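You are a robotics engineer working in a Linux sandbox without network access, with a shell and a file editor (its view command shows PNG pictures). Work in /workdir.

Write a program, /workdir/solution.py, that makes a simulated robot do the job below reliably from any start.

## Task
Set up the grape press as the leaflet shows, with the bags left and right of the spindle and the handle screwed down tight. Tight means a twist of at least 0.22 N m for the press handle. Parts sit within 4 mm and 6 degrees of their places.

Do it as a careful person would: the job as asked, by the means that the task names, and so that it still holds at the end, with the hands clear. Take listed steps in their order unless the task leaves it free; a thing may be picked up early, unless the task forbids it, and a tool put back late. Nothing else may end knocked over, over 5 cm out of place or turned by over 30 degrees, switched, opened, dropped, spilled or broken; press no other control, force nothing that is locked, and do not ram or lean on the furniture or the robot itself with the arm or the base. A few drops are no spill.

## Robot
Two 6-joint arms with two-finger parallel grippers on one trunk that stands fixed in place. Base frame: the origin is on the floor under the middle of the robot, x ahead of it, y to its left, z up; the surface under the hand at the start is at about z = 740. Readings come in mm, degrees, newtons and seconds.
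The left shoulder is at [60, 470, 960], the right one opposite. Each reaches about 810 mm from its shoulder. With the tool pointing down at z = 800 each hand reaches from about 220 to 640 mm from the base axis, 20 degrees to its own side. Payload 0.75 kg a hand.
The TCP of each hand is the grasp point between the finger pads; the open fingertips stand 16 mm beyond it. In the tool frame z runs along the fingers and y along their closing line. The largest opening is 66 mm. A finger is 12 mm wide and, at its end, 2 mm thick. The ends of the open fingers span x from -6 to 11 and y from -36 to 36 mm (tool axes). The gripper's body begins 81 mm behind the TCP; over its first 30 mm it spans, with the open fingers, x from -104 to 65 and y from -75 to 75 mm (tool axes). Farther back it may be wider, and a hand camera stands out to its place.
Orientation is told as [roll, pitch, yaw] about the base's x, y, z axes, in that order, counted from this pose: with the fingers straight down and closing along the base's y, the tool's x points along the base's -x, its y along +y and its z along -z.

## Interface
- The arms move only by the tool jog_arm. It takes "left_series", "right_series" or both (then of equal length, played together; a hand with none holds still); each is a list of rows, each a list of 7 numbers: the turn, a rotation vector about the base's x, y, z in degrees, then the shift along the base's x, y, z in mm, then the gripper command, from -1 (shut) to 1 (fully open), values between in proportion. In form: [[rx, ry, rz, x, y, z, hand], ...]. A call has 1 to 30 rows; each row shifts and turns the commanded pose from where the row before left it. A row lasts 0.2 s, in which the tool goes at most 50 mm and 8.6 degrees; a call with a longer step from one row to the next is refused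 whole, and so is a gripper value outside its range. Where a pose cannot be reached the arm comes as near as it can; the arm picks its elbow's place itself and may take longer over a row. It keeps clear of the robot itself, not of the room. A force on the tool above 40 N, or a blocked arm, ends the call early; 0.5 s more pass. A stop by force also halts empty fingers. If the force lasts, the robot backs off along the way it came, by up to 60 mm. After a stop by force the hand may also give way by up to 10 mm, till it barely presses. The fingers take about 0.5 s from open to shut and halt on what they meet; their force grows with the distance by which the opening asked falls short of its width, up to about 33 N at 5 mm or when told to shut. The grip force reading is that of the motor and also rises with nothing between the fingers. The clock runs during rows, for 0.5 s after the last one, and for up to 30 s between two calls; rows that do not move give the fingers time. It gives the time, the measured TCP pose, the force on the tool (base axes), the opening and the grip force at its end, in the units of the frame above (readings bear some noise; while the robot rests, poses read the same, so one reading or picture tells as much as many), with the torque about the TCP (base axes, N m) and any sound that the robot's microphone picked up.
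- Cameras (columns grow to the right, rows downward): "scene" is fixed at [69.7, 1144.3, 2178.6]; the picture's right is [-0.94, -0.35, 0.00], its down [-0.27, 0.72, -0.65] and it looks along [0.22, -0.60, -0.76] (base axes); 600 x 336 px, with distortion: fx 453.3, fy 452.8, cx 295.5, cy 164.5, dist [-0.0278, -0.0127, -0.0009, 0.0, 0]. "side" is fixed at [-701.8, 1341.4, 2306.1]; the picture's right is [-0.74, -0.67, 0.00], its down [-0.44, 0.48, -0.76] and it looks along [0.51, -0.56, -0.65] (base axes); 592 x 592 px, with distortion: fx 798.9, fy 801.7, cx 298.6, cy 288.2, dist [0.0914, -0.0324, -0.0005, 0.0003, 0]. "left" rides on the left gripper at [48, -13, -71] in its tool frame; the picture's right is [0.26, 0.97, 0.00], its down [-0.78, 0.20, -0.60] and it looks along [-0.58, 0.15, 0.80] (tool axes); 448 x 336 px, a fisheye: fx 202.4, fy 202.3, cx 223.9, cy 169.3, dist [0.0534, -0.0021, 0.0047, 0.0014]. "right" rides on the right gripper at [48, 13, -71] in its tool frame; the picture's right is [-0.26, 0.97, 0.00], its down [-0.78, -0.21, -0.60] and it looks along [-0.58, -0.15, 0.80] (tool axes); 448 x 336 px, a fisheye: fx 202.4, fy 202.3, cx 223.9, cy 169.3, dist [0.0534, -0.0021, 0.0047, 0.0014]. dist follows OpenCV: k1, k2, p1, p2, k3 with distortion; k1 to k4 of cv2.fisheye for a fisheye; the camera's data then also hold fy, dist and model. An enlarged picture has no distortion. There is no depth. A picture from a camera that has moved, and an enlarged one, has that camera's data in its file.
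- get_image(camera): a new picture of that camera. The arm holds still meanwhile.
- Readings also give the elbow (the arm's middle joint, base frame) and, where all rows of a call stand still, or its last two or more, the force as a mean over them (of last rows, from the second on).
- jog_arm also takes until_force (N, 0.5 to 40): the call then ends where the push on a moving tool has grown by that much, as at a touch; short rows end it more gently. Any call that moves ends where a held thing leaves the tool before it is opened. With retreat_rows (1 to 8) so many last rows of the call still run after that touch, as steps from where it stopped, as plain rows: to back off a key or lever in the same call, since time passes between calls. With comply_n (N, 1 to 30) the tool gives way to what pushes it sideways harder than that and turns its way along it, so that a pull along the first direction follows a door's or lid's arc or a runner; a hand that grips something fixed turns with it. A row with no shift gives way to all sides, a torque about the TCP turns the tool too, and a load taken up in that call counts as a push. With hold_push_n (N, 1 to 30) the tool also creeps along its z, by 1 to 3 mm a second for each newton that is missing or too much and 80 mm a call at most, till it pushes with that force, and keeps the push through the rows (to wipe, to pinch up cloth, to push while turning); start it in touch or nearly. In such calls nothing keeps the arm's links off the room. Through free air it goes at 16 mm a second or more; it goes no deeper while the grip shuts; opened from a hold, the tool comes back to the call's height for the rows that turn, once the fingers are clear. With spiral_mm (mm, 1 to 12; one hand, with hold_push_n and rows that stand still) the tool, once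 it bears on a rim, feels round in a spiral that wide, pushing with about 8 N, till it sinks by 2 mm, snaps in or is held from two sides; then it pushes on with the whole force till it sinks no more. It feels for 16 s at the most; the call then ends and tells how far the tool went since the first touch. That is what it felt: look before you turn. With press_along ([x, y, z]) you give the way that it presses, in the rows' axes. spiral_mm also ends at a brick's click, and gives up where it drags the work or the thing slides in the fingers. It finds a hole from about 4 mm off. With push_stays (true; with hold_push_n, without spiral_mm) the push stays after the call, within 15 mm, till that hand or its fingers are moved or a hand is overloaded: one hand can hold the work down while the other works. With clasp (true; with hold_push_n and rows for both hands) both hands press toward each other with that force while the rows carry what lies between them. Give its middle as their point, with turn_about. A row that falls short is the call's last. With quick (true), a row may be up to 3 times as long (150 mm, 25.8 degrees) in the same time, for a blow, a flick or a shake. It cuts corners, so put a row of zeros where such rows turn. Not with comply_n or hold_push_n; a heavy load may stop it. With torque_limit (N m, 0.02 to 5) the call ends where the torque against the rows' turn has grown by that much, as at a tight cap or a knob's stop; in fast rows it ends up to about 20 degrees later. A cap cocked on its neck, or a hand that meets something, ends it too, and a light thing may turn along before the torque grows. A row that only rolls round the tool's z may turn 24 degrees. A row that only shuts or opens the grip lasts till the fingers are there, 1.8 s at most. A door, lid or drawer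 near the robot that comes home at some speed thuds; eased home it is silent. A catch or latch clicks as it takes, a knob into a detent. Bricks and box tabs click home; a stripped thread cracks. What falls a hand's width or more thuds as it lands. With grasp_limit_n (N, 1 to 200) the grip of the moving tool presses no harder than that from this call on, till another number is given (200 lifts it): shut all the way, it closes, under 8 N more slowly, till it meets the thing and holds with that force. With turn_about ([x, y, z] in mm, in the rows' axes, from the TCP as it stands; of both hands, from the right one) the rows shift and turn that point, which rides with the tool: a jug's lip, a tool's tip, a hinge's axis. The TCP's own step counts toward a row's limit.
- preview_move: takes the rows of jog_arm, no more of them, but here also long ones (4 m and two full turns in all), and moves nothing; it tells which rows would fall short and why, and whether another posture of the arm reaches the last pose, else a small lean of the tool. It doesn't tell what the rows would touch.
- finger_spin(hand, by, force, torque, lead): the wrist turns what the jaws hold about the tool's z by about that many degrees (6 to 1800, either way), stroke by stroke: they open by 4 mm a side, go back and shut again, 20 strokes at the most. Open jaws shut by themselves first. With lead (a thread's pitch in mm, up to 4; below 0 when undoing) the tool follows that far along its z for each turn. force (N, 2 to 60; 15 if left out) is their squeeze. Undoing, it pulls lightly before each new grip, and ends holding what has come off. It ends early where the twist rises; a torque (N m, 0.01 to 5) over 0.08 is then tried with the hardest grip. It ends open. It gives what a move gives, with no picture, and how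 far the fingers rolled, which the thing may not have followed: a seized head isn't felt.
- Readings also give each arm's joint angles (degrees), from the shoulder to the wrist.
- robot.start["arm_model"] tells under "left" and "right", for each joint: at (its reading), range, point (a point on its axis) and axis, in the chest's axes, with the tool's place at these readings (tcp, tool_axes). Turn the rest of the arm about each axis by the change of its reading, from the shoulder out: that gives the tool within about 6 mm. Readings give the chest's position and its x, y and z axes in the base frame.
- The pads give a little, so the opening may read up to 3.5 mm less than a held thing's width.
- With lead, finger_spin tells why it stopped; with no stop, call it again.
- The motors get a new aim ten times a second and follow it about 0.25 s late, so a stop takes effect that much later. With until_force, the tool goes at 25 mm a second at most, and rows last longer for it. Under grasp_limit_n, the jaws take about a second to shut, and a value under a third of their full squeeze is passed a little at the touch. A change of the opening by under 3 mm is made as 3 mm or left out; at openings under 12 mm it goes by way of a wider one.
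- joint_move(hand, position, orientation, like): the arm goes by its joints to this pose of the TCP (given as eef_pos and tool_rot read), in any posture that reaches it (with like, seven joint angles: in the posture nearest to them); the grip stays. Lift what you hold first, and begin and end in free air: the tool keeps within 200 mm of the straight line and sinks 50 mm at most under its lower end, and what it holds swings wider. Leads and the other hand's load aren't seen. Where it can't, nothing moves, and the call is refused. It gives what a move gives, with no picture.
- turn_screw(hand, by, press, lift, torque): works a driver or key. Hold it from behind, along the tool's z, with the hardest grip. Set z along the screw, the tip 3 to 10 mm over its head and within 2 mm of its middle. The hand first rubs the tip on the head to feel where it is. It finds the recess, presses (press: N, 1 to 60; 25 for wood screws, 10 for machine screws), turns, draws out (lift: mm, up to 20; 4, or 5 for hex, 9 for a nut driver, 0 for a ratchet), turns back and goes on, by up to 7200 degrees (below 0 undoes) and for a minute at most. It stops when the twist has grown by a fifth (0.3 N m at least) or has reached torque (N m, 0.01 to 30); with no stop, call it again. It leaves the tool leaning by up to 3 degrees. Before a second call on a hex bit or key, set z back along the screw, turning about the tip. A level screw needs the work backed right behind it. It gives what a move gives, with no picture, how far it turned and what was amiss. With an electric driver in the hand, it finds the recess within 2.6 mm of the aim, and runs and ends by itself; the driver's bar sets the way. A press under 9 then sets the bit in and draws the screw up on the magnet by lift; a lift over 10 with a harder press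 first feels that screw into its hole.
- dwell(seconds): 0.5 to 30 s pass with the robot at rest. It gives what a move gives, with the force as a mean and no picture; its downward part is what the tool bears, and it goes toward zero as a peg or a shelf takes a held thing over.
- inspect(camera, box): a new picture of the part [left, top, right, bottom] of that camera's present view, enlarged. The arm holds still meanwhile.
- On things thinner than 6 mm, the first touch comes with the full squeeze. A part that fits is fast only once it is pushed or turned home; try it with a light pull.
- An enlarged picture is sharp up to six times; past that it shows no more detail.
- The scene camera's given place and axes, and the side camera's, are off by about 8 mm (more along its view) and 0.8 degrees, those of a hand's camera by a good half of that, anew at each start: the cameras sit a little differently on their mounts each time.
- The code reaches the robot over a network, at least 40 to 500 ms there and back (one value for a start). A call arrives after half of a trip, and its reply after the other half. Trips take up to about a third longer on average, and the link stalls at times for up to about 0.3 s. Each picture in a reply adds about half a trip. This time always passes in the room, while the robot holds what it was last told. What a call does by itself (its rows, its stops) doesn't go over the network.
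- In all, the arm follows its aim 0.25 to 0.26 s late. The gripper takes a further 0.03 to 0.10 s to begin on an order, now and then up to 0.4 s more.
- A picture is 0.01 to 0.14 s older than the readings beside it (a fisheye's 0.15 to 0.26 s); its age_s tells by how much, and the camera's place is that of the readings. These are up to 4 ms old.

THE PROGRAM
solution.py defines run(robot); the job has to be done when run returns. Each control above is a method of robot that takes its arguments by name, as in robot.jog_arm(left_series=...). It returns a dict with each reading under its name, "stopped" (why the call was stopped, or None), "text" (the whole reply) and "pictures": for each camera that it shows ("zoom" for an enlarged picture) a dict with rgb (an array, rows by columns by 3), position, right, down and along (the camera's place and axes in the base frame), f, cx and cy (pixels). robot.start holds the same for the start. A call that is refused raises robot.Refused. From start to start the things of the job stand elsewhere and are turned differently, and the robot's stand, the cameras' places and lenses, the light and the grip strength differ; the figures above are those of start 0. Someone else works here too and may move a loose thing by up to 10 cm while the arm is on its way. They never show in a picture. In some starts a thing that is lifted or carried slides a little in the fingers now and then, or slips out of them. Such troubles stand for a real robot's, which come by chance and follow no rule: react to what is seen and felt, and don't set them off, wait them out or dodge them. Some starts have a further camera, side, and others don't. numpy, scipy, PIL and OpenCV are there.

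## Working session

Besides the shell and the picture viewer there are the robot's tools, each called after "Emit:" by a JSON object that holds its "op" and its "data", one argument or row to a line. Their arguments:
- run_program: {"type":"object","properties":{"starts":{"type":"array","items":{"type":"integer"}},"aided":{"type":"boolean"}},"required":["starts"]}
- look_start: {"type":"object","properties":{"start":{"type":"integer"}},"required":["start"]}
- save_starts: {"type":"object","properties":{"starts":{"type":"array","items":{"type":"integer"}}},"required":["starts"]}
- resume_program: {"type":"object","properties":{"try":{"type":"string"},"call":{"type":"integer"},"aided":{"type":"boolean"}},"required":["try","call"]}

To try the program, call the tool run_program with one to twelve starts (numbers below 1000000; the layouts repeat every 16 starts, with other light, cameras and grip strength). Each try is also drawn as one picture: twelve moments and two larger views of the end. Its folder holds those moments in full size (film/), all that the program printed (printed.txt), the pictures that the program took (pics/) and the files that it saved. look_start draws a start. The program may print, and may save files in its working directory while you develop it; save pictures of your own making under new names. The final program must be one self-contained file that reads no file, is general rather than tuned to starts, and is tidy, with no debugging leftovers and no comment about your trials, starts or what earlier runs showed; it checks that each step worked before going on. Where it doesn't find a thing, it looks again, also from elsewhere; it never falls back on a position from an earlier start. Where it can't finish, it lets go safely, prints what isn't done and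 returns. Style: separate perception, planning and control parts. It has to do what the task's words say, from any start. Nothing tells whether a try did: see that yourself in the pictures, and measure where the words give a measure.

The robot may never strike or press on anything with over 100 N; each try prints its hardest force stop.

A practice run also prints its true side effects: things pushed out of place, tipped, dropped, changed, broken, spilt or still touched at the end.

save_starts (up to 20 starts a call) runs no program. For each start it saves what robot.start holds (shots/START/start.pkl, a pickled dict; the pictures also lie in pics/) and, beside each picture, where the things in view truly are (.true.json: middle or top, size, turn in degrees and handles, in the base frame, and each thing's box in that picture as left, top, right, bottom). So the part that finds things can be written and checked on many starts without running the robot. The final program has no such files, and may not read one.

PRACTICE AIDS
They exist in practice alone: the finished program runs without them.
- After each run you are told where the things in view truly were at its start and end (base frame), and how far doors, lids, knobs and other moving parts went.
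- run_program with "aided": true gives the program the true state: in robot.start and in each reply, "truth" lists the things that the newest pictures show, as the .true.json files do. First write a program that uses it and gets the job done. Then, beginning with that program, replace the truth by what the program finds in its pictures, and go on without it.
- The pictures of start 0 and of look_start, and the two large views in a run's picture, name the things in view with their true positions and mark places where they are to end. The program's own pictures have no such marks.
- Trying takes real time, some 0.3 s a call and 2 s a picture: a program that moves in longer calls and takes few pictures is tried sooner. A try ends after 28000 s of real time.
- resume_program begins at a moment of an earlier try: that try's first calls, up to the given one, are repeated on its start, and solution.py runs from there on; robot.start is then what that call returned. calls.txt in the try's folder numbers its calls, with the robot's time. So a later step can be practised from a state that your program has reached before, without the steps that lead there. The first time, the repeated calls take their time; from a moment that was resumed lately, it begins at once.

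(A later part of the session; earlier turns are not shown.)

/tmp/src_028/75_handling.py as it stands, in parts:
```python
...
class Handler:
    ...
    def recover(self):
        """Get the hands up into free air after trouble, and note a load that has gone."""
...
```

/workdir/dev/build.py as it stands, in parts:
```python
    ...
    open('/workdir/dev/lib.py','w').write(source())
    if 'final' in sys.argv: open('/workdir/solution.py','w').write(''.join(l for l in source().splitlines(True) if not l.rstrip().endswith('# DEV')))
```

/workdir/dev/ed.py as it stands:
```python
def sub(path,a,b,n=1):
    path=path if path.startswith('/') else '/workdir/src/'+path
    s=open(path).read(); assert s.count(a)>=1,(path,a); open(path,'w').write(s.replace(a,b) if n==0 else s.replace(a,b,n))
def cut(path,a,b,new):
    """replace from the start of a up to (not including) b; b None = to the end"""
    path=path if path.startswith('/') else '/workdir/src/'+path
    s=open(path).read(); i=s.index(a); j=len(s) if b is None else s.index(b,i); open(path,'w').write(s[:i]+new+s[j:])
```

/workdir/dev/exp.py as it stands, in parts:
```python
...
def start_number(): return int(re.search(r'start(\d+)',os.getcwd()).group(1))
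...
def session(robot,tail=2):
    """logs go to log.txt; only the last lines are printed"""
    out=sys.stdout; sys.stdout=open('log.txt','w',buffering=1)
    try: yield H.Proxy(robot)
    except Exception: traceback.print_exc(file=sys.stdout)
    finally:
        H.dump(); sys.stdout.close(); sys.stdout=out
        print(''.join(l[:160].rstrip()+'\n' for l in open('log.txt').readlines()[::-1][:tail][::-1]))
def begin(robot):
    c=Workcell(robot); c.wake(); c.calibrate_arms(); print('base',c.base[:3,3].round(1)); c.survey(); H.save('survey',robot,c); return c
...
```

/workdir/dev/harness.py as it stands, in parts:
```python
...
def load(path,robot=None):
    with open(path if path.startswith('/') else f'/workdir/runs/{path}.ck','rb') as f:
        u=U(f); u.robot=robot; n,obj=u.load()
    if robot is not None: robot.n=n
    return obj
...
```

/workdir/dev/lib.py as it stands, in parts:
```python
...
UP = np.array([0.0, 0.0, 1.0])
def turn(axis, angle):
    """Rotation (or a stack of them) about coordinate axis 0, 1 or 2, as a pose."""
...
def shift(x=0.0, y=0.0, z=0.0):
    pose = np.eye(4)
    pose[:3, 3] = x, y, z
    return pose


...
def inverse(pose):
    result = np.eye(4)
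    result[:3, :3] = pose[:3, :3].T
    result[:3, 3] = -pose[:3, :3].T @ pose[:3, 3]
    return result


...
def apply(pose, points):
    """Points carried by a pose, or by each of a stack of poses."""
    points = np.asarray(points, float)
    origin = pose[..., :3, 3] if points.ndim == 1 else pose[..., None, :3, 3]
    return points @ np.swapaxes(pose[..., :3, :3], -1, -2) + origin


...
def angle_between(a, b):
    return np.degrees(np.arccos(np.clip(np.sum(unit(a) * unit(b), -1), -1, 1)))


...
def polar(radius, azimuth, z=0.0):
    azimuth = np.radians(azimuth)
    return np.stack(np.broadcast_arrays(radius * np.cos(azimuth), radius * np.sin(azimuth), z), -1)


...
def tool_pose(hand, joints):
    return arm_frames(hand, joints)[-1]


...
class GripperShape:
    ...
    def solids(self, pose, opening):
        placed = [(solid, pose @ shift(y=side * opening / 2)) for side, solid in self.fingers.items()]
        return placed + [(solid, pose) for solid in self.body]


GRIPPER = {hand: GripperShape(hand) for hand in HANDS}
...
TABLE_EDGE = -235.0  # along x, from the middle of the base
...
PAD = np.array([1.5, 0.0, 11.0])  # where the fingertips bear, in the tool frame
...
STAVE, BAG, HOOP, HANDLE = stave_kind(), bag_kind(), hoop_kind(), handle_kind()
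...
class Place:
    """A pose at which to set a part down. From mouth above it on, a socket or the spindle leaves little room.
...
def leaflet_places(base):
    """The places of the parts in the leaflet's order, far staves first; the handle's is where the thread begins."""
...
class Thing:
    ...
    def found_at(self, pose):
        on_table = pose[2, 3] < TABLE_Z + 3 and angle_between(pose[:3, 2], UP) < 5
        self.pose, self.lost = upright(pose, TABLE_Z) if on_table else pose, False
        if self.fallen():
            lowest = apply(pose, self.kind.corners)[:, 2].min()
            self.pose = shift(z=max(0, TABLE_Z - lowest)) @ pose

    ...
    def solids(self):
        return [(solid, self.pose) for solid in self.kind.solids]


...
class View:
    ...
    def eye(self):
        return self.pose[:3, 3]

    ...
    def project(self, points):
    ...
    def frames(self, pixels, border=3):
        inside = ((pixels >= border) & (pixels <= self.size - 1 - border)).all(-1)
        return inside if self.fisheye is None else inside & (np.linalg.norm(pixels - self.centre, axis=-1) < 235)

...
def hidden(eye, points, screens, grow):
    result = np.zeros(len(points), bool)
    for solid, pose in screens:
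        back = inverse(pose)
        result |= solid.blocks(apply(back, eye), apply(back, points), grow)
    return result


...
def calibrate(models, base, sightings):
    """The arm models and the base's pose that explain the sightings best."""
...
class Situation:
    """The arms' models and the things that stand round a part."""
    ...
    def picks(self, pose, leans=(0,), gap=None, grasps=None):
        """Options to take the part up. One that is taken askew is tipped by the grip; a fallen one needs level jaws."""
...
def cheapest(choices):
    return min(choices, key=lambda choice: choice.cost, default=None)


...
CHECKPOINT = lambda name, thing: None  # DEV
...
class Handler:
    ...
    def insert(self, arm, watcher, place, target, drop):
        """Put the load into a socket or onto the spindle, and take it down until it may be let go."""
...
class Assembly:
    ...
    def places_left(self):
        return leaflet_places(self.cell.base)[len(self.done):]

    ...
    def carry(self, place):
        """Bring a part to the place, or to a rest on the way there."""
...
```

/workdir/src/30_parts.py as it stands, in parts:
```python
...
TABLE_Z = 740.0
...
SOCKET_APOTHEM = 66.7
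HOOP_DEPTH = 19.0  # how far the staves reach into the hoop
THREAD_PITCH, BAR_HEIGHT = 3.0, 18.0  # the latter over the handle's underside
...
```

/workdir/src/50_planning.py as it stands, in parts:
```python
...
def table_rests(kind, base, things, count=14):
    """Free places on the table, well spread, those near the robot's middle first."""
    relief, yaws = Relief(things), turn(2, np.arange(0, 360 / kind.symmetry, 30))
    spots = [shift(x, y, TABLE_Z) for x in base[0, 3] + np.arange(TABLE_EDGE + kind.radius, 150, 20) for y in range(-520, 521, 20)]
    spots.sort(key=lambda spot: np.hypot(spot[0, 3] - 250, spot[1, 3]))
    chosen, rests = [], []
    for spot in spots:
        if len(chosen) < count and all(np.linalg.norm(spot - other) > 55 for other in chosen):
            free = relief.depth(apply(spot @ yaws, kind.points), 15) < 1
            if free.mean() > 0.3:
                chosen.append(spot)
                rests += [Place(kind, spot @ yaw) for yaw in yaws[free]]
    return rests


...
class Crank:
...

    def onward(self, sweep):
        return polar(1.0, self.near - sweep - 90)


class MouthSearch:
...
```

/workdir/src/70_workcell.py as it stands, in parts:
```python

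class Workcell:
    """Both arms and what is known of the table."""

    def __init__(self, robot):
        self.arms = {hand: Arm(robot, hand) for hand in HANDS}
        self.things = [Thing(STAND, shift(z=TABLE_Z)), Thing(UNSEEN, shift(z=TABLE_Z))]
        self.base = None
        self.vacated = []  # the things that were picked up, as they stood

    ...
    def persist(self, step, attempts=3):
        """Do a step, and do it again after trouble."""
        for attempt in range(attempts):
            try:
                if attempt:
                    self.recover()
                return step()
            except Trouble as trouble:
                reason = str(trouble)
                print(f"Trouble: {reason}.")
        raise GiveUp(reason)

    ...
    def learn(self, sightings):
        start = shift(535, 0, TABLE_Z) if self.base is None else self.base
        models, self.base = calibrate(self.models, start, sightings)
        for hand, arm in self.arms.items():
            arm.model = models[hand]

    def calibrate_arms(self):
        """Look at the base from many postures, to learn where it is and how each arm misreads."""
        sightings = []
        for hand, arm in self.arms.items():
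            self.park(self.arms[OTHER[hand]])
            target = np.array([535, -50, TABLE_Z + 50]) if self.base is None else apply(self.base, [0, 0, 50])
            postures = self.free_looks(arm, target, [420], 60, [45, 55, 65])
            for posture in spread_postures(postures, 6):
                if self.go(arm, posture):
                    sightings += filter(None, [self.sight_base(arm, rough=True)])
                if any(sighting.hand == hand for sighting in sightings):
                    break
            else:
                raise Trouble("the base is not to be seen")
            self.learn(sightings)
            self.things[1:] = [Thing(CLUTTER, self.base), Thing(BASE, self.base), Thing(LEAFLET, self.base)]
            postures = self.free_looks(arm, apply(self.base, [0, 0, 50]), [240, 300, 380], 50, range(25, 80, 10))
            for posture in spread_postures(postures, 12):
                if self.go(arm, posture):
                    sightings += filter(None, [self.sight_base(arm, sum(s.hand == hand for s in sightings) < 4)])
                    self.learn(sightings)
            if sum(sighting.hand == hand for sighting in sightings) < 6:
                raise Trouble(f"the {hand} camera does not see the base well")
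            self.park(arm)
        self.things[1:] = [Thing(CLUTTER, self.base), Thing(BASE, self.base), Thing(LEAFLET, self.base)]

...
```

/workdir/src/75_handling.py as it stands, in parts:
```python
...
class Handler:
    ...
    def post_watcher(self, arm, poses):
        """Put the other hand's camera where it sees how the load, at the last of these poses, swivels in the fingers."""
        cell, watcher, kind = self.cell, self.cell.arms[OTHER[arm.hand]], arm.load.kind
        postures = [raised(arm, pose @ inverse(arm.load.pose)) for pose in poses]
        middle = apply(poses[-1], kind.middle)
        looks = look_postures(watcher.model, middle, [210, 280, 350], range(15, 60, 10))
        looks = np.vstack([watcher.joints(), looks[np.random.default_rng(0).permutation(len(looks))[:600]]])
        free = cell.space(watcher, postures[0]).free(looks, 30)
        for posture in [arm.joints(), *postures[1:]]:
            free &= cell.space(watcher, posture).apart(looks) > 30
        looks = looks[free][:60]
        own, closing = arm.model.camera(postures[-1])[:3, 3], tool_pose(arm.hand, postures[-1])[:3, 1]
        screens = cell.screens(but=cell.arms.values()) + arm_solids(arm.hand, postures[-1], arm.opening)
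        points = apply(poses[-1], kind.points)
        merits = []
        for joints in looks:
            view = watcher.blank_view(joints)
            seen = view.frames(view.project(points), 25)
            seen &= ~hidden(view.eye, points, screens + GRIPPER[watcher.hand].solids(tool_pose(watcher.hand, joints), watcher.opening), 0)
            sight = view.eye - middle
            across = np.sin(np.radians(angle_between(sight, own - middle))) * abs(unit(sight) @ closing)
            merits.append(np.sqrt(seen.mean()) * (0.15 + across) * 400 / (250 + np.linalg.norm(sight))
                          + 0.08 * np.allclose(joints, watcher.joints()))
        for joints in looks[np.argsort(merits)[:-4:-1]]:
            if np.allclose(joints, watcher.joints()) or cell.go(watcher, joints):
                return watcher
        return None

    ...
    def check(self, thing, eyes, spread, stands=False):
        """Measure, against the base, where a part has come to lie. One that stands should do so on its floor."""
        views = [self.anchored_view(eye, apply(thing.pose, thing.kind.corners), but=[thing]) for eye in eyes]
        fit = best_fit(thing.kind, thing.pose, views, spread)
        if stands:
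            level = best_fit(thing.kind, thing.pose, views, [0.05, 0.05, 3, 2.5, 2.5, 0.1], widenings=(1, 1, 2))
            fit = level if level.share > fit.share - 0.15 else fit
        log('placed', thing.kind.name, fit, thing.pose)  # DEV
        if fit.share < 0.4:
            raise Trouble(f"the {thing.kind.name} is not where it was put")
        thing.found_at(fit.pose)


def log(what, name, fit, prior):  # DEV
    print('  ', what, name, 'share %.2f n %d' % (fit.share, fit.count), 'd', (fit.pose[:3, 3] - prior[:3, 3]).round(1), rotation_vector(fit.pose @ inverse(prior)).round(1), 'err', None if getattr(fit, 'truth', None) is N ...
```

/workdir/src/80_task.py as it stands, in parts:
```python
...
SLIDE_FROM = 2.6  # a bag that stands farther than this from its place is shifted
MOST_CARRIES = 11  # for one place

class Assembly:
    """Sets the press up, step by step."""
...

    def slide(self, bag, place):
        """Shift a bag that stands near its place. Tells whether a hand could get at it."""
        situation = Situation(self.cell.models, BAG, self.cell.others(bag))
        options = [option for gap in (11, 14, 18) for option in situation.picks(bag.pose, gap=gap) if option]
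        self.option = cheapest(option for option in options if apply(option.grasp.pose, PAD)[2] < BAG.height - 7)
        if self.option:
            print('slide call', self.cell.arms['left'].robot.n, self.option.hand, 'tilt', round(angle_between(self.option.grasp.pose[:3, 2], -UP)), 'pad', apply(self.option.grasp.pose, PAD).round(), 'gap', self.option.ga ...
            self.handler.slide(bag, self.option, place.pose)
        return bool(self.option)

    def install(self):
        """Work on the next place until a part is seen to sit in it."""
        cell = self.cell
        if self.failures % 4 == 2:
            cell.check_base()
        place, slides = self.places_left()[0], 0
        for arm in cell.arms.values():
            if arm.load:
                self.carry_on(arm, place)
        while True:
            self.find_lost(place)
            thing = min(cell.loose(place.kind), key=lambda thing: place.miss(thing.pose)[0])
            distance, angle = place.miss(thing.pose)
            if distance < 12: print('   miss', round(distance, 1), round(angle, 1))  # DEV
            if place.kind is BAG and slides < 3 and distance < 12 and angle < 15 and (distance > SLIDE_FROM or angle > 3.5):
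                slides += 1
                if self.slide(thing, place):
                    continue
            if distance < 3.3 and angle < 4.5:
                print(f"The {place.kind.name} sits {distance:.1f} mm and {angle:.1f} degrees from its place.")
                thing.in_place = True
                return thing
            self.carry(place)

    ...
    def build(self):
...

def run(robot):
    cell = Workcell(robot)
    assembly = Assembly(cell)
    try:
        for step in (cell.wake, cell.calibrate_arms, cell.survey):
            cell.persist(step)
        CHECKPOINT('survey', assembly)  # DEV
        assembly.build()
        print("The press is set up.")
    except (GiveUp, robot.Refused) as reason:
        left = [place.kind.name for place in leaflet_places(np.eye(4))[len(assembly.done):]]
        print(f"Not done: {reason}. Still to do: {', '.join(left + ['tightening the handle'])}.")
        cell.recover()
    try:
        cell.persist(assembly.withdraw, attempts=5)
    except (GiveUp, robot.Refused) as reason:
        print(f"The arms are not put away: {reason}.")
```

```bash
cd /workdir; cat > /tmp/sl.py <<'E'
import sys,glob; sys.path.insert(0,'/workdir/dev')
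from exp import *
import collections
rng=np.random.default_rng(0); tot=collections.Counter()
for d in sorted(glob.glob('/workdir/runs/044_*')):
    a=H.load(d+'/done1.ck'); c=a.cell; out=[]; places=leaflet_places(c.base)
    for i,bag in enumerate(a.done):
        others=[t for t in c.others(bag) if not (i==0 and t is a.done[1])]
        s=Situation(c.models,BAG,others)
        for az in range(0,360,45):
            pose=places[i].pose@shift(*polar(3.7,az))@turn(2,rng.normal()*1)
            o={gap:[x for x in s.picks(pose,gap=gap) if x] for gap in (7,9,11,14,18)}
            deep={g:[x for x in v if apply(x.grasp.pose,PAD)[2]<BAG.height-7] for g,v in o.items()}
            r='A' if deep[11] or deep[14] or deep[18] else 'B' if deep[9] else 'c' if any(o[g] for g in (9,11,14,18)) else 'd' if o[7] else '-'
            out.append(r); tot[i,r]+=1
        out.append(' | ')
    print(d[-8:],c.base[:2,3].round(),''.join(out),flush=True)
print(sorted(tot.items()))
E
time python3 /tmp/sl.py
```

```text
start144 [510.  44.] AAAAAA-A | AA----cA | 
start145 [559. -50.] AAAAAAAA | AAAccBAA | 
start146 [512. -47.] AAAAAAAA | AAABccAA | 
start147 [557.   3.] AAAAAAAA | AA-c--AA | 
start148 [564. -50.] AAAAAA-A | AAAccBAA | 
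start150 [560.   4.] AAAAAA-A | AA-c-cAA | 
start151 [567. -95.] AAAAAAAA | AAAc-cAA | 
start152 [517. -99.] AAAAAA-A | AAc--ccA | 
start153 [ 507. -153.] AAAAAA-A | AA-c-cAA | 
start156 [ 513. -151.] AAAAAAAA | AAAcccBA | 
start158 [511.  51.] AAAAAAAA | AAAcccAA | 
start159 [556. -98.] AAAAAAAA | AAc---cA | 
[((0, '-'), 5), ((0, 'A'), 91), ((1, '-'), 17), ((1, 'A'), 50), ((1, 'B'), 4), ((1, 'c'), 25)]
real	1m17.491s
user	1m13.895s
sys	0m3.935s
```

```bash
cd /workdir; cat > /tmp/sl.py <<'E'
import sys,glob; sys.path.insert(0,'/workdir/dev')
from exp import *
import collections
rng=np.random.default_rng(0); tot=collections.Counter()
for d in sorted(glob.glob('/workdir/runs/044_*')):
    a=H.load(d+'/done1.ck'); c=a.cell; out=[]; places=leaflet_places(c.base)
    for i,bag in enumerate(a.done):
        others=[t for t in c.others(bag) if not (i==0 and t is a.done[1])]
        s=Situation(c.models,BAG,others)
        for az in range(0,360,45):
            pose=places[i].pose@shift(*polar(3.7,az))@turn(2,rng.normal()*1)
            def opts(x,gaps): return [o for gap in gaps for o in s.picks(pose@shift(x=x),gap=gap) if o]
            def deep(v): return [x for x in v if apply(x.grasp.pose,PAD)[2]<BAG.height-7]
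            o0=opts(0,(11,14,18)); r='A'
            if not deep(o0):
                o1=opts(2.5,(11,14)); r='B' if deep(o1) else 'C' if deep(opts(3.5,(11,12.5,14))) else 'd' if o0 or o1 else '-'
            out.append(r); tot[i,r]+=1
        out.append(' | ')
    print(d[-8:],c.base[:2,3].round(),''.join(out),flush=True)
print(sorted(tot.items()))
E
time python3 /tmp/sl.py
```

```text
start144 [510.  44.] AAAAAABA | AABd-dBA | 
start145 [559. -50.] AAAAAAAA | AAABBBAA | 
start146 [512. -47.] AAAAAAAA | AAABBBAA | 
start147 [557.   3.] AAAAAAAA | AACddCAA | 
start148 [564. -50.] AAAAAABA | AAABBBAA | 
start150 [560.   4.] AAAAAABA | AABBddAA | 
start151 [567. -95.] AAAAAAAA | AAABdBAA | 
start152 [517. -99.] AAAAAABA | AABdddBA | 
start153 [ 507. -153.] AAAAAABA | AABBdBAA | 
start156 [ 513. -151.] AAAAAAAA | AAACCBBA | 
start158 [511.  51.] AAAAAAAA | AAABCBAA | 
start159 [556. -98.] AAAAAAAA | AABdddBA | 
[((0, 'A'), 91), ((0, 'B'), 5), ((1, '-'), 1), ((1, 'A'), 50), ((1, 'B'), 26), ((1, 'C'), 5), ((1, 'd'), 14)]
real	1m2.858s
user	0m59.271s
sys	0m3.836s
```

```bash
cd /workdir; cat runs/04[04]_*/log.txt runs/036*/printed.txt | grep "sits" | awk '{k=$2; n[k]++; d[k]=d[k]" "$4; a[k]=a[k]" "$7} END{for(k in n) print k"|"d[k]"|"a[k]}' | python3 -c "
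import sys,numpy as np
for l in sys.stdin:
    k,d,a=l.split('|'); d=np.sort(np.float64(d.split())); a=np.sort(np.float64(a.split())); print(k,len(d),'dist median',np.median(d),d[-8:],'angle',np.median(a),a[-8:])"; grep -h "miss " runs/04[04]_*/log.txt | awk '$2>3.2 || $3>4'
```

```text
spacer 70 dist median 1.0 [1.3 1.4 1.4 1.4 1.5 1.6 1.6 1.7] angle 0.1 [0.3 0.3 0.3 0.3 0.3 0.3 0.4 0.4]
bag 72 dist median 1.35 [2.1 2.2 2.2 2.2 2.3 2.4 2.5 3.2] angle 0.4 [1.  1.2 1.2 1.4 1.4 1.4 1.6 2.8]
washer 35 dist median 0.7 [1.  1.  1.1 1.1 1.1 1.1 1.2 1.3] angle 0.1 [0.2 0.2 0.2 0.2 0.2 0.3 0.3 0.4]
board 35 dist median 0.9 [1.1 1.1 1.1 1.2 1.3 1.3 1.4 1.5] angle 0.1 [0.2 0.2 0.2 0.2 0.2 0.3 0.3 0.3]
hoop 35 dist median 1.9 [2.2 2.3 2.4 2.5 2.5 2.6 2.8 2.8] angle 0.4 [0.6 0.7 0.7 0.8 0.8 0.8 0.8 0.9]
stave 281 dist median 0.6 [1.1 1.1 1.2 1.2 1.3 1.4 1.6 1.7] angle 0.2 [0.5 0.5 0.6 0.6 0.6 0.6 0.8 0.9]
handle 34 dist median 0.6499999999999999 [1.  1.  1.1 1.2 1.3 1.3 1.3 1.4] angle 0.4 [0.6 0.6 0.6 0.6 0.7 0.7 0.7 0.9]
   miss 3.5 0.6
   miss 3.4 0.0
```

```bash
cd /workdir; grep -h "placed hoop" runs/04[04]_*/log.txt | cut -c1-110; grep -B1 -A6 "miss 3.5 0.6" runs/040_*/log.txt | cut -c1-170
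```

```text
   placed hoop share 0.67 n 328 d [-1.1 -0.1 -1.8] [ 0.4  0.  -0. ] err [ 4.9  1.2 -0.8  0. ] doubt [0.1 0.1 0
   placed hoop share 0.75 n 362 d [-1.8  0.9 -1.5] [0.3 0.  0.6] err [ 0.7  4.  -0.5  0. ] doubt [0.1 0.1 0.1 
   placed hoop share 0.87 n 415 d [-1.1  0.8 -1.2] [ 0.  -0.  -0.3] err [ 6.1  4.8 -0.2  0. ] doubt [0.1 0.1 0
   placed hoop share 0.82 n 403 d [ 0.2 -0.2 -1.6] [0.2 0.1 0.5] err [ 6.9  1.2 -0.6  0. ] doubt [0.1 0.1 0.2 
   placed hoop share 0.72 n 253 d [ 0.9  0.6 -1.9] [0.1 0.  0. ] err [-2.8 -4.9 -0.9  0. ] doubt [0.1 0.1 0.2 
   placed hoop share 0.69 n 285 d [-0.3  0.3 -1.7] [ 0.5 -0.   0.2] err [-2.8 -0.3 -0.7  0. ] doubt [0.1 0.1 0
   placed hoop share 0.82 n 499 d [ 0.  -0.6 -1.4] [ 0.1  0.  -0. ] err [ 2.5 -0.1 -0.4  0. ] doubt [0.1 0.1 0
   placed hoop share 0.76 n 313 d [ 1.1  0.5 -1.3] [-0.2  0.7 -0.3] err [ 1.6  0.9 -0.3  0. ] doubt [0.1 0.1 0
   placed hoop share 0.86 n 448 d [-0.6 -0.1 -1.3] [-0.2 -0.1 -0.5] err [-4.8  1.  -0.3  0. ] doubt [0.1 0.1 0
   placed hoop share 0.72 n 320 d [-0.7  0.4 -1.7] [ 0.2 -0.  -0.1] err [ 0.  -6.2 -0.7  0. ] doubt [0.1 0.1 0
   placed hoop share 0.81 n 301 d [-0.3  0.7 -1.7] [-0.1  0.2  0.2] err [-0.7 -0.  -0.7  0. ] doubt [0.2 0.1 0
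   placed hoop share 0.71 n 348 d [-1.2  2.9 -1.7] [ 0.1 -0.   0.6] err [-0.3 -6.3 -0.7  0. ] doubt [0.1 0.1 0
   placed hoop share 0.70 n 311 d [-1.   0.2 -1.9] [-0.4  0.   0.2] err [-0.2 -5.9 -0.9  0. ] doubt [0.1 0.1 0
   placed hoop share 0.80 n 300 d [ 0.8 -1.6 -1.7] [ 0.1  0.2 -0.7] err [-1.5 -0.7 -0.7  0. ] doubt [0.1 0.1 0
   placed hoop share 0.82 n 395 d [ 0.3 -0.7 -1.4] [0.  0.2 0.3] err [ 0.9  2.6 -0.4  0. ] doubt [0.1 0.1 0.2 
   placed hoop share 0.83 n 409 d [-0.2 -0.5 -1.6] [ 0.1  0.1 -0.1] err [-3.   3.3 -0.6  0. ] doubt [0.1 0.1 0
   placed hoop share 0.83 n 379 d [ 0.1 -2.4 -1.5] [0.  0.1 0.2] err [ 2.9 -1.6 -0.5  0. ] doubt [0.1 0.1 0.2 
   placed hoop share 0.82 n 378 d [-0.8  1.1 -1.7] [0.4 0.1 0.7] err [ 0.6  4.2 -0.7  0. ] doubt [0.1 0.1 0.1 
   placed hoop share 0.73 n 258 d [-0.1 -0.1 -1.8] [-0.1  0.1 -0.1] err [ 6.2  5.8 -0.8  0. ] doubt [0.1 0.1 0
   placed hoop share 0.76 n 328 d [-1.2 -0.4 -1.5] [ 0.1 -0.1  0.5] err [ 6.7  1.9 -0.5  0. ] doubt [0.1 0.1 0
   placed hoop share 0.83 n 312 d [-0.4  0.3 -2.1] [ 0.1  0.1 -0. ] err [-2.5 -4.1 -1.1  0. ] doubt [0.1 0.1 0
   placed hoop share 0.86 n 474 d [ 0.2  0.9 -1.3] [0.1 0.1 0.1] err [ 2.7  0.2 -0.3  0. ] doubt [0.1 0.1 0.2 
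   placed hoop share 0.77 n 355 d [ 0.3  0.1 -1.6] [-0.   0.4 -0.2] err [ 1.6  0.4 -0.6  0. ] doubt [0.1 0.1 0
   placed hoop share 0.78 n 406 d [-0.7 -0.7 -1.4] [-0.1 -0.1  0.1] err [-4.9  1.6 -0.4  0. ] doubt [0.1 0.1 0
```

```bash
cd /workdir; cat > /tmp/e1.py <<'E'
import sys; sys.path.insert(0,'/workdir/dev')
from ed import *
sub('30_parts.py','HOOP_DEPTH = 19.0','HOOP_DEPTH = 20.0')
cut('80_task.py','    def slide(self, bag, place):','    def install(self):','''    def slide(self, bag, place, anyhow):
        """Shift a bag that stands near its place; by its very top only if it has to be. Tells whether a hand got at it.

        One that stands too close to the other bag is first pushed outward by the closing fingers.
        """
        situation, options = Situation(self.cell.models, BAG, self.cell.others(bag)), []
        for outward in (0, 1.5, 3):
            pose = bag.pose @ shift(x=outward)
            options += [option for gap in (11, 14, 18) for option in situation.picks(pose, gap=gap) if option]
            firm = [option for option in options if apply(option.grasp.pose, PAD)[2] < BAG.height - 7]
            if firm:
                break
        self.option = cheapest(options if anyhow and not firm else firm)
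        if self.option:
            print('slide call', self.cell.arms['left'].robot.n, self.option.hand, 'tilt', round(angle_between(self.option.grasp.pose[:3, 2], -UP)), 'pad', apply(self.option.grasp.pose, PAD).round(), 'gap', self.option.gap, 'out', (inverse(bag.pose) @ self.option.part_pose)[0, 3].round(1), 'cost %.1f' % self.option.cost)  # DEV
            self.handler.slide(bag, self.option, place.pose)
        return bool(self.option)

''')
cut('80_task.py','            if place.kind is BAG and slides < 3','                print(f"The {place.kind.name} sits','''            sits = distance < 3.3 and angle < 4.5
            if place.kind is BAG and distance < 12 and angle < 15 and (distance > SLIDE_FROM or angle > 3.5):
                slides += 1
                if slides <= MOST_SLIDES and self.slide(thing, place, anyhow=not sits):
                    continue
                sits = distance < 4 and angle < 6
            if sits:
''')
sub('80_task.py','MOST_CARRIES = 11  # for one place','MOST_CARRIES, MOST_SLIDES = 11, 3  # for one place')
s=open('/workdir/src/80_task.py').read(); i=s.index('def run(robot):')
open('/workdir/src/80_task.py','w').write(s[:i]+'''def run(robot):
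    cell = Workcell(robot)
    assembly = Assembly(cell)
    ending = [assembly.withdraw]
    try:
        for step in (cell.wake, cell.calibrate_arms, cell.survey):
            cell.persist(step)
        CHECKPOINT('survey', assembly)  # DEV
        assembly.build()
        print("The press is set up.")
    except GiveUp as reason:
        left = [place.kind.name for place in leaflet_places(np.eye(4))[len(assembly.done):]]
        print(f"Not done: {reason}. Still to do: {', '.join(left + ['tightening the handle'])}.")
        ending.insert(0, cell.recover)
    try:
        for step in ending:
            cell.persist(step, attempts=5)
    except GiveUp as reason:
        print(f"The arms are not put away: {reason}.")
''')
sub('70_workcell.py','''        """Do a step, and do it again after trouble."""
''','''        """Do a step, and do it again after trouble: its own, a refused call, or a view or plan with nothing in it."""
        troubles = Trouble, self.arms["left"].robot.Refused, ValueError, IndexError, cv2.error
''')
sub('70_workcell.py','''            except Trouble as trouble:
''','''            except troubles as trouble:
                if not isinstance(trouble, Trouble): import traceback, sys; traceback.print_exc(file=sys.stdout)  # DEV
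''')
sub('70_workcell.py','''class Workcell:''','''COMMON_GROUND = shift(535, -50, TABLE_Z)  # the middle of what both arms reach, where the search for the base begins


class Workcell:''')
sub('70_workcell.py','''        start = shift(535, 0, TABLE_Z) if self.base is None else self.base
        models, self.base = calibrate(self.models, start, sightings)
''','''        models, self.base = calibrate(self.models, COMMON_GROUND if self.base is None else self.base, sightings)
''')
sub('70_workcell.py','''np.array([535, -50, TABLE_Z + 50]) if self.base is None else apply(self.base, [0, 0, 50])''','''apply(COMMON_GROUND if self.base is None else self.base, [0, 0, 50])''')
E
python3 /tmp/e1.py; cat dev/ed.py; python3 dev/build.py final; cat > /tmp/unused.py <<'E'
import ast,re,collections
src=open('/workdir/solution.py').read(); t=ast.parse(src)
words=collections.Counter(re.findall(r'[A-Za-z_]\w*',re.sub(r'""".*?"""|#[^\n]*','',src,flags=re.S)))
defs=set()
for n in ast.walk(t):
    if isinstance(n,(ast.FunctionDef,ast.ClassDef)): defs.add(n.name)
    if isinstance(n,ast.Name) and isinstance(n.ctx,ast.Store): defs.add(n.id)
    if isinstance(n,ast.arg): defs.add(n.arg)
print('once',[d for d in defs if words[d]<2])
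st={n.attr for n in ast.walk(t) if isinstance(n,ast.Attribute) and isinstance(n.ctx,ast.Store)}; ld={n.attr for n in ast.walk(t) if isinstance(n,ast.Attribute) and isinstance(n.ctx,ast.Load)}
print('attrs never read',st-ld)
for f in ast.walk(t):
    if isinstance(f,ast.FunctionDef):
        s={n.id for n in ast.walk(f) if isinstance(n,ast.Name) and isinstance(n.ctx,ast.Store)}|{a.arg for a in f.args.args}
        l={n.id for n in ast.walk(f) if isinstance(n,ast.Name) and isinstance(n.ctx,ast.Load)}
        if s-l-{'_','self'}: print(f.name,s-l-{'_','self'})
L=src.splitlines(); print(len(L),'lines; long:',[(i+1,len(l)) for i,l in enumerate(L) if len(l)>130]); print([l for l in L if 'print(' in l])
print('blank runs',[i for i in range(len(L)-2) if not L[i] and not L[i+1] and not L[i+2]], repr(src[-60:]))
E
python3 /tmp/unused.py
```

```text
def sub(path,a,b,n=1):
    path=path if path.startswith('/') else '/workdir/src/'+path
    s=open(path).read(); assert s.count(a)>=1,(path,a); open(path,'w').write(s.replace(a,b) if n==0 else s.replace(a,b,n))
def cut(path,a,b,new):
    """replace from the start of a up to (not including) b; b None = to the end"""
    path=path if path.startswith('/') else '/workdir/src/'+path
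    s=open(path).read(); i=s.index(a); j=len(s) if b is None else s.index(b,i); open(path,'w').write(s[:i]+new+s[j:])
once ['onward', 'run']
attrs never read set()
2347 lines; long: [(1243, 131), (1941, 138)]
['                print(f"Trouble: {reason}.")', '                print(f"The {place.kind.name} sits {distance:.1f} mm and {angle:.1f} degrees from its place.")', '        print(f"The handle is tight: it took a twist of {twist:.2f} N m.")', '        print("The press is set up.")', '        print(f"Not done: {reason}. Still to do: {\', \'.join(left + [\'tightening the handle\'])}.")', '        print(f"The arms are not put away: {reason}.")']
blank runs [2083, 2084] 'son:\n        print(f"The arms are not put away: {reason}.")\n'
```

```bash
cd /workdir; cat > /tmp/e2.py <<'E'
import sys; sys.path.insert(0,'/workdir/dev')
from ed import *
sub('50_planning.py','''
    def onward(self, sweep):
        return polar(1.0, self.near - sweep - 90)
''','')
sub('50_planning.py','''    spots = [shift(x, y, TABLE_Z) for x in base[0, 3] + np.arange(TABLE_EDGE + kind.radius, 150, 20) for y in range(-520, 521, 20)]
''','''    rows = base[0, 3] + np.arange(TABLE_EDGE + kind.radius, 150, 20)
    spots = [shift(x, y, TABLE_Z) for x in rows for y in range(-520, 521, 20)]
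''')
sub('75_handling.py','''            seen = view.frames(view.project(points), 25)
            seen &= ~hidden(view.eye, points, screens + GRIPPER[watcher.hand].solids(tool_pose(watcher.hand, joints), watcher.opening), 0)
''','''            fingers = GRIPPER[watcher.hand].solids(tool_pose(watcher.hand, joints), watcher.opening)
            seen = view.frames(view.project(points), 25) & ~hidden(view.eye, points, screens + fingers, 0)
''')
sub('75_handling.py','''        thing.found_at(fit.pose)


def log(''','''        thing.found_at(fit.pose)
def log(''')
E
python3 /tmp/e2.py; python3 dev/build.py final; python3 /tmp/unused.py; cat > solution.py <<'E'
import sys; sys.path.insert(0,'/workdir/dev')
from exp import *
def run(robot):
    H.CAP[0]=1300; n=start_number()
    with session(robot,tail=1) as robot:
        c=begin(robot); a=Assembly(c)
        for i in range(2):
            place=a.places_left()[0]; side=3.6*(1 if (n>>i)&1 else -1)
            if i==1 or n%3==0:
                wrong=Place(BAG,place.pose@shift(-1.5,side),20,aside=20)
                try: a.carry(wrong)
                except Trouble as e: print('Trouble',e); c.recover()
            a.done.append(c.persist(a.try_to_install,attempts=6)); a.carries=a.failures=0
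        c.persist(a.withdraw)
E
```

```text
once ['run']
attrs never read set()
2343 lines; long: []
['                print(f"Trouble: {reason}.")', '                print(f"The {place.kind.name} sits {distance:.1f} mm and {angle:.1f} degrees from its place.")', '        print(f"The handle is tight: it took a twist of {twist:.2f} N m.")', '        print("The press is set up.")', '        print(f"Not done: {reason}. Still to do: {\', \'.join(left + [\'tightening the handle\'])}.")', '        print(f"The arms are not put away: {reason}.")']
blank runs [] 'son:\n        print(f"The arms are not put away: {reason}.")\n'
```

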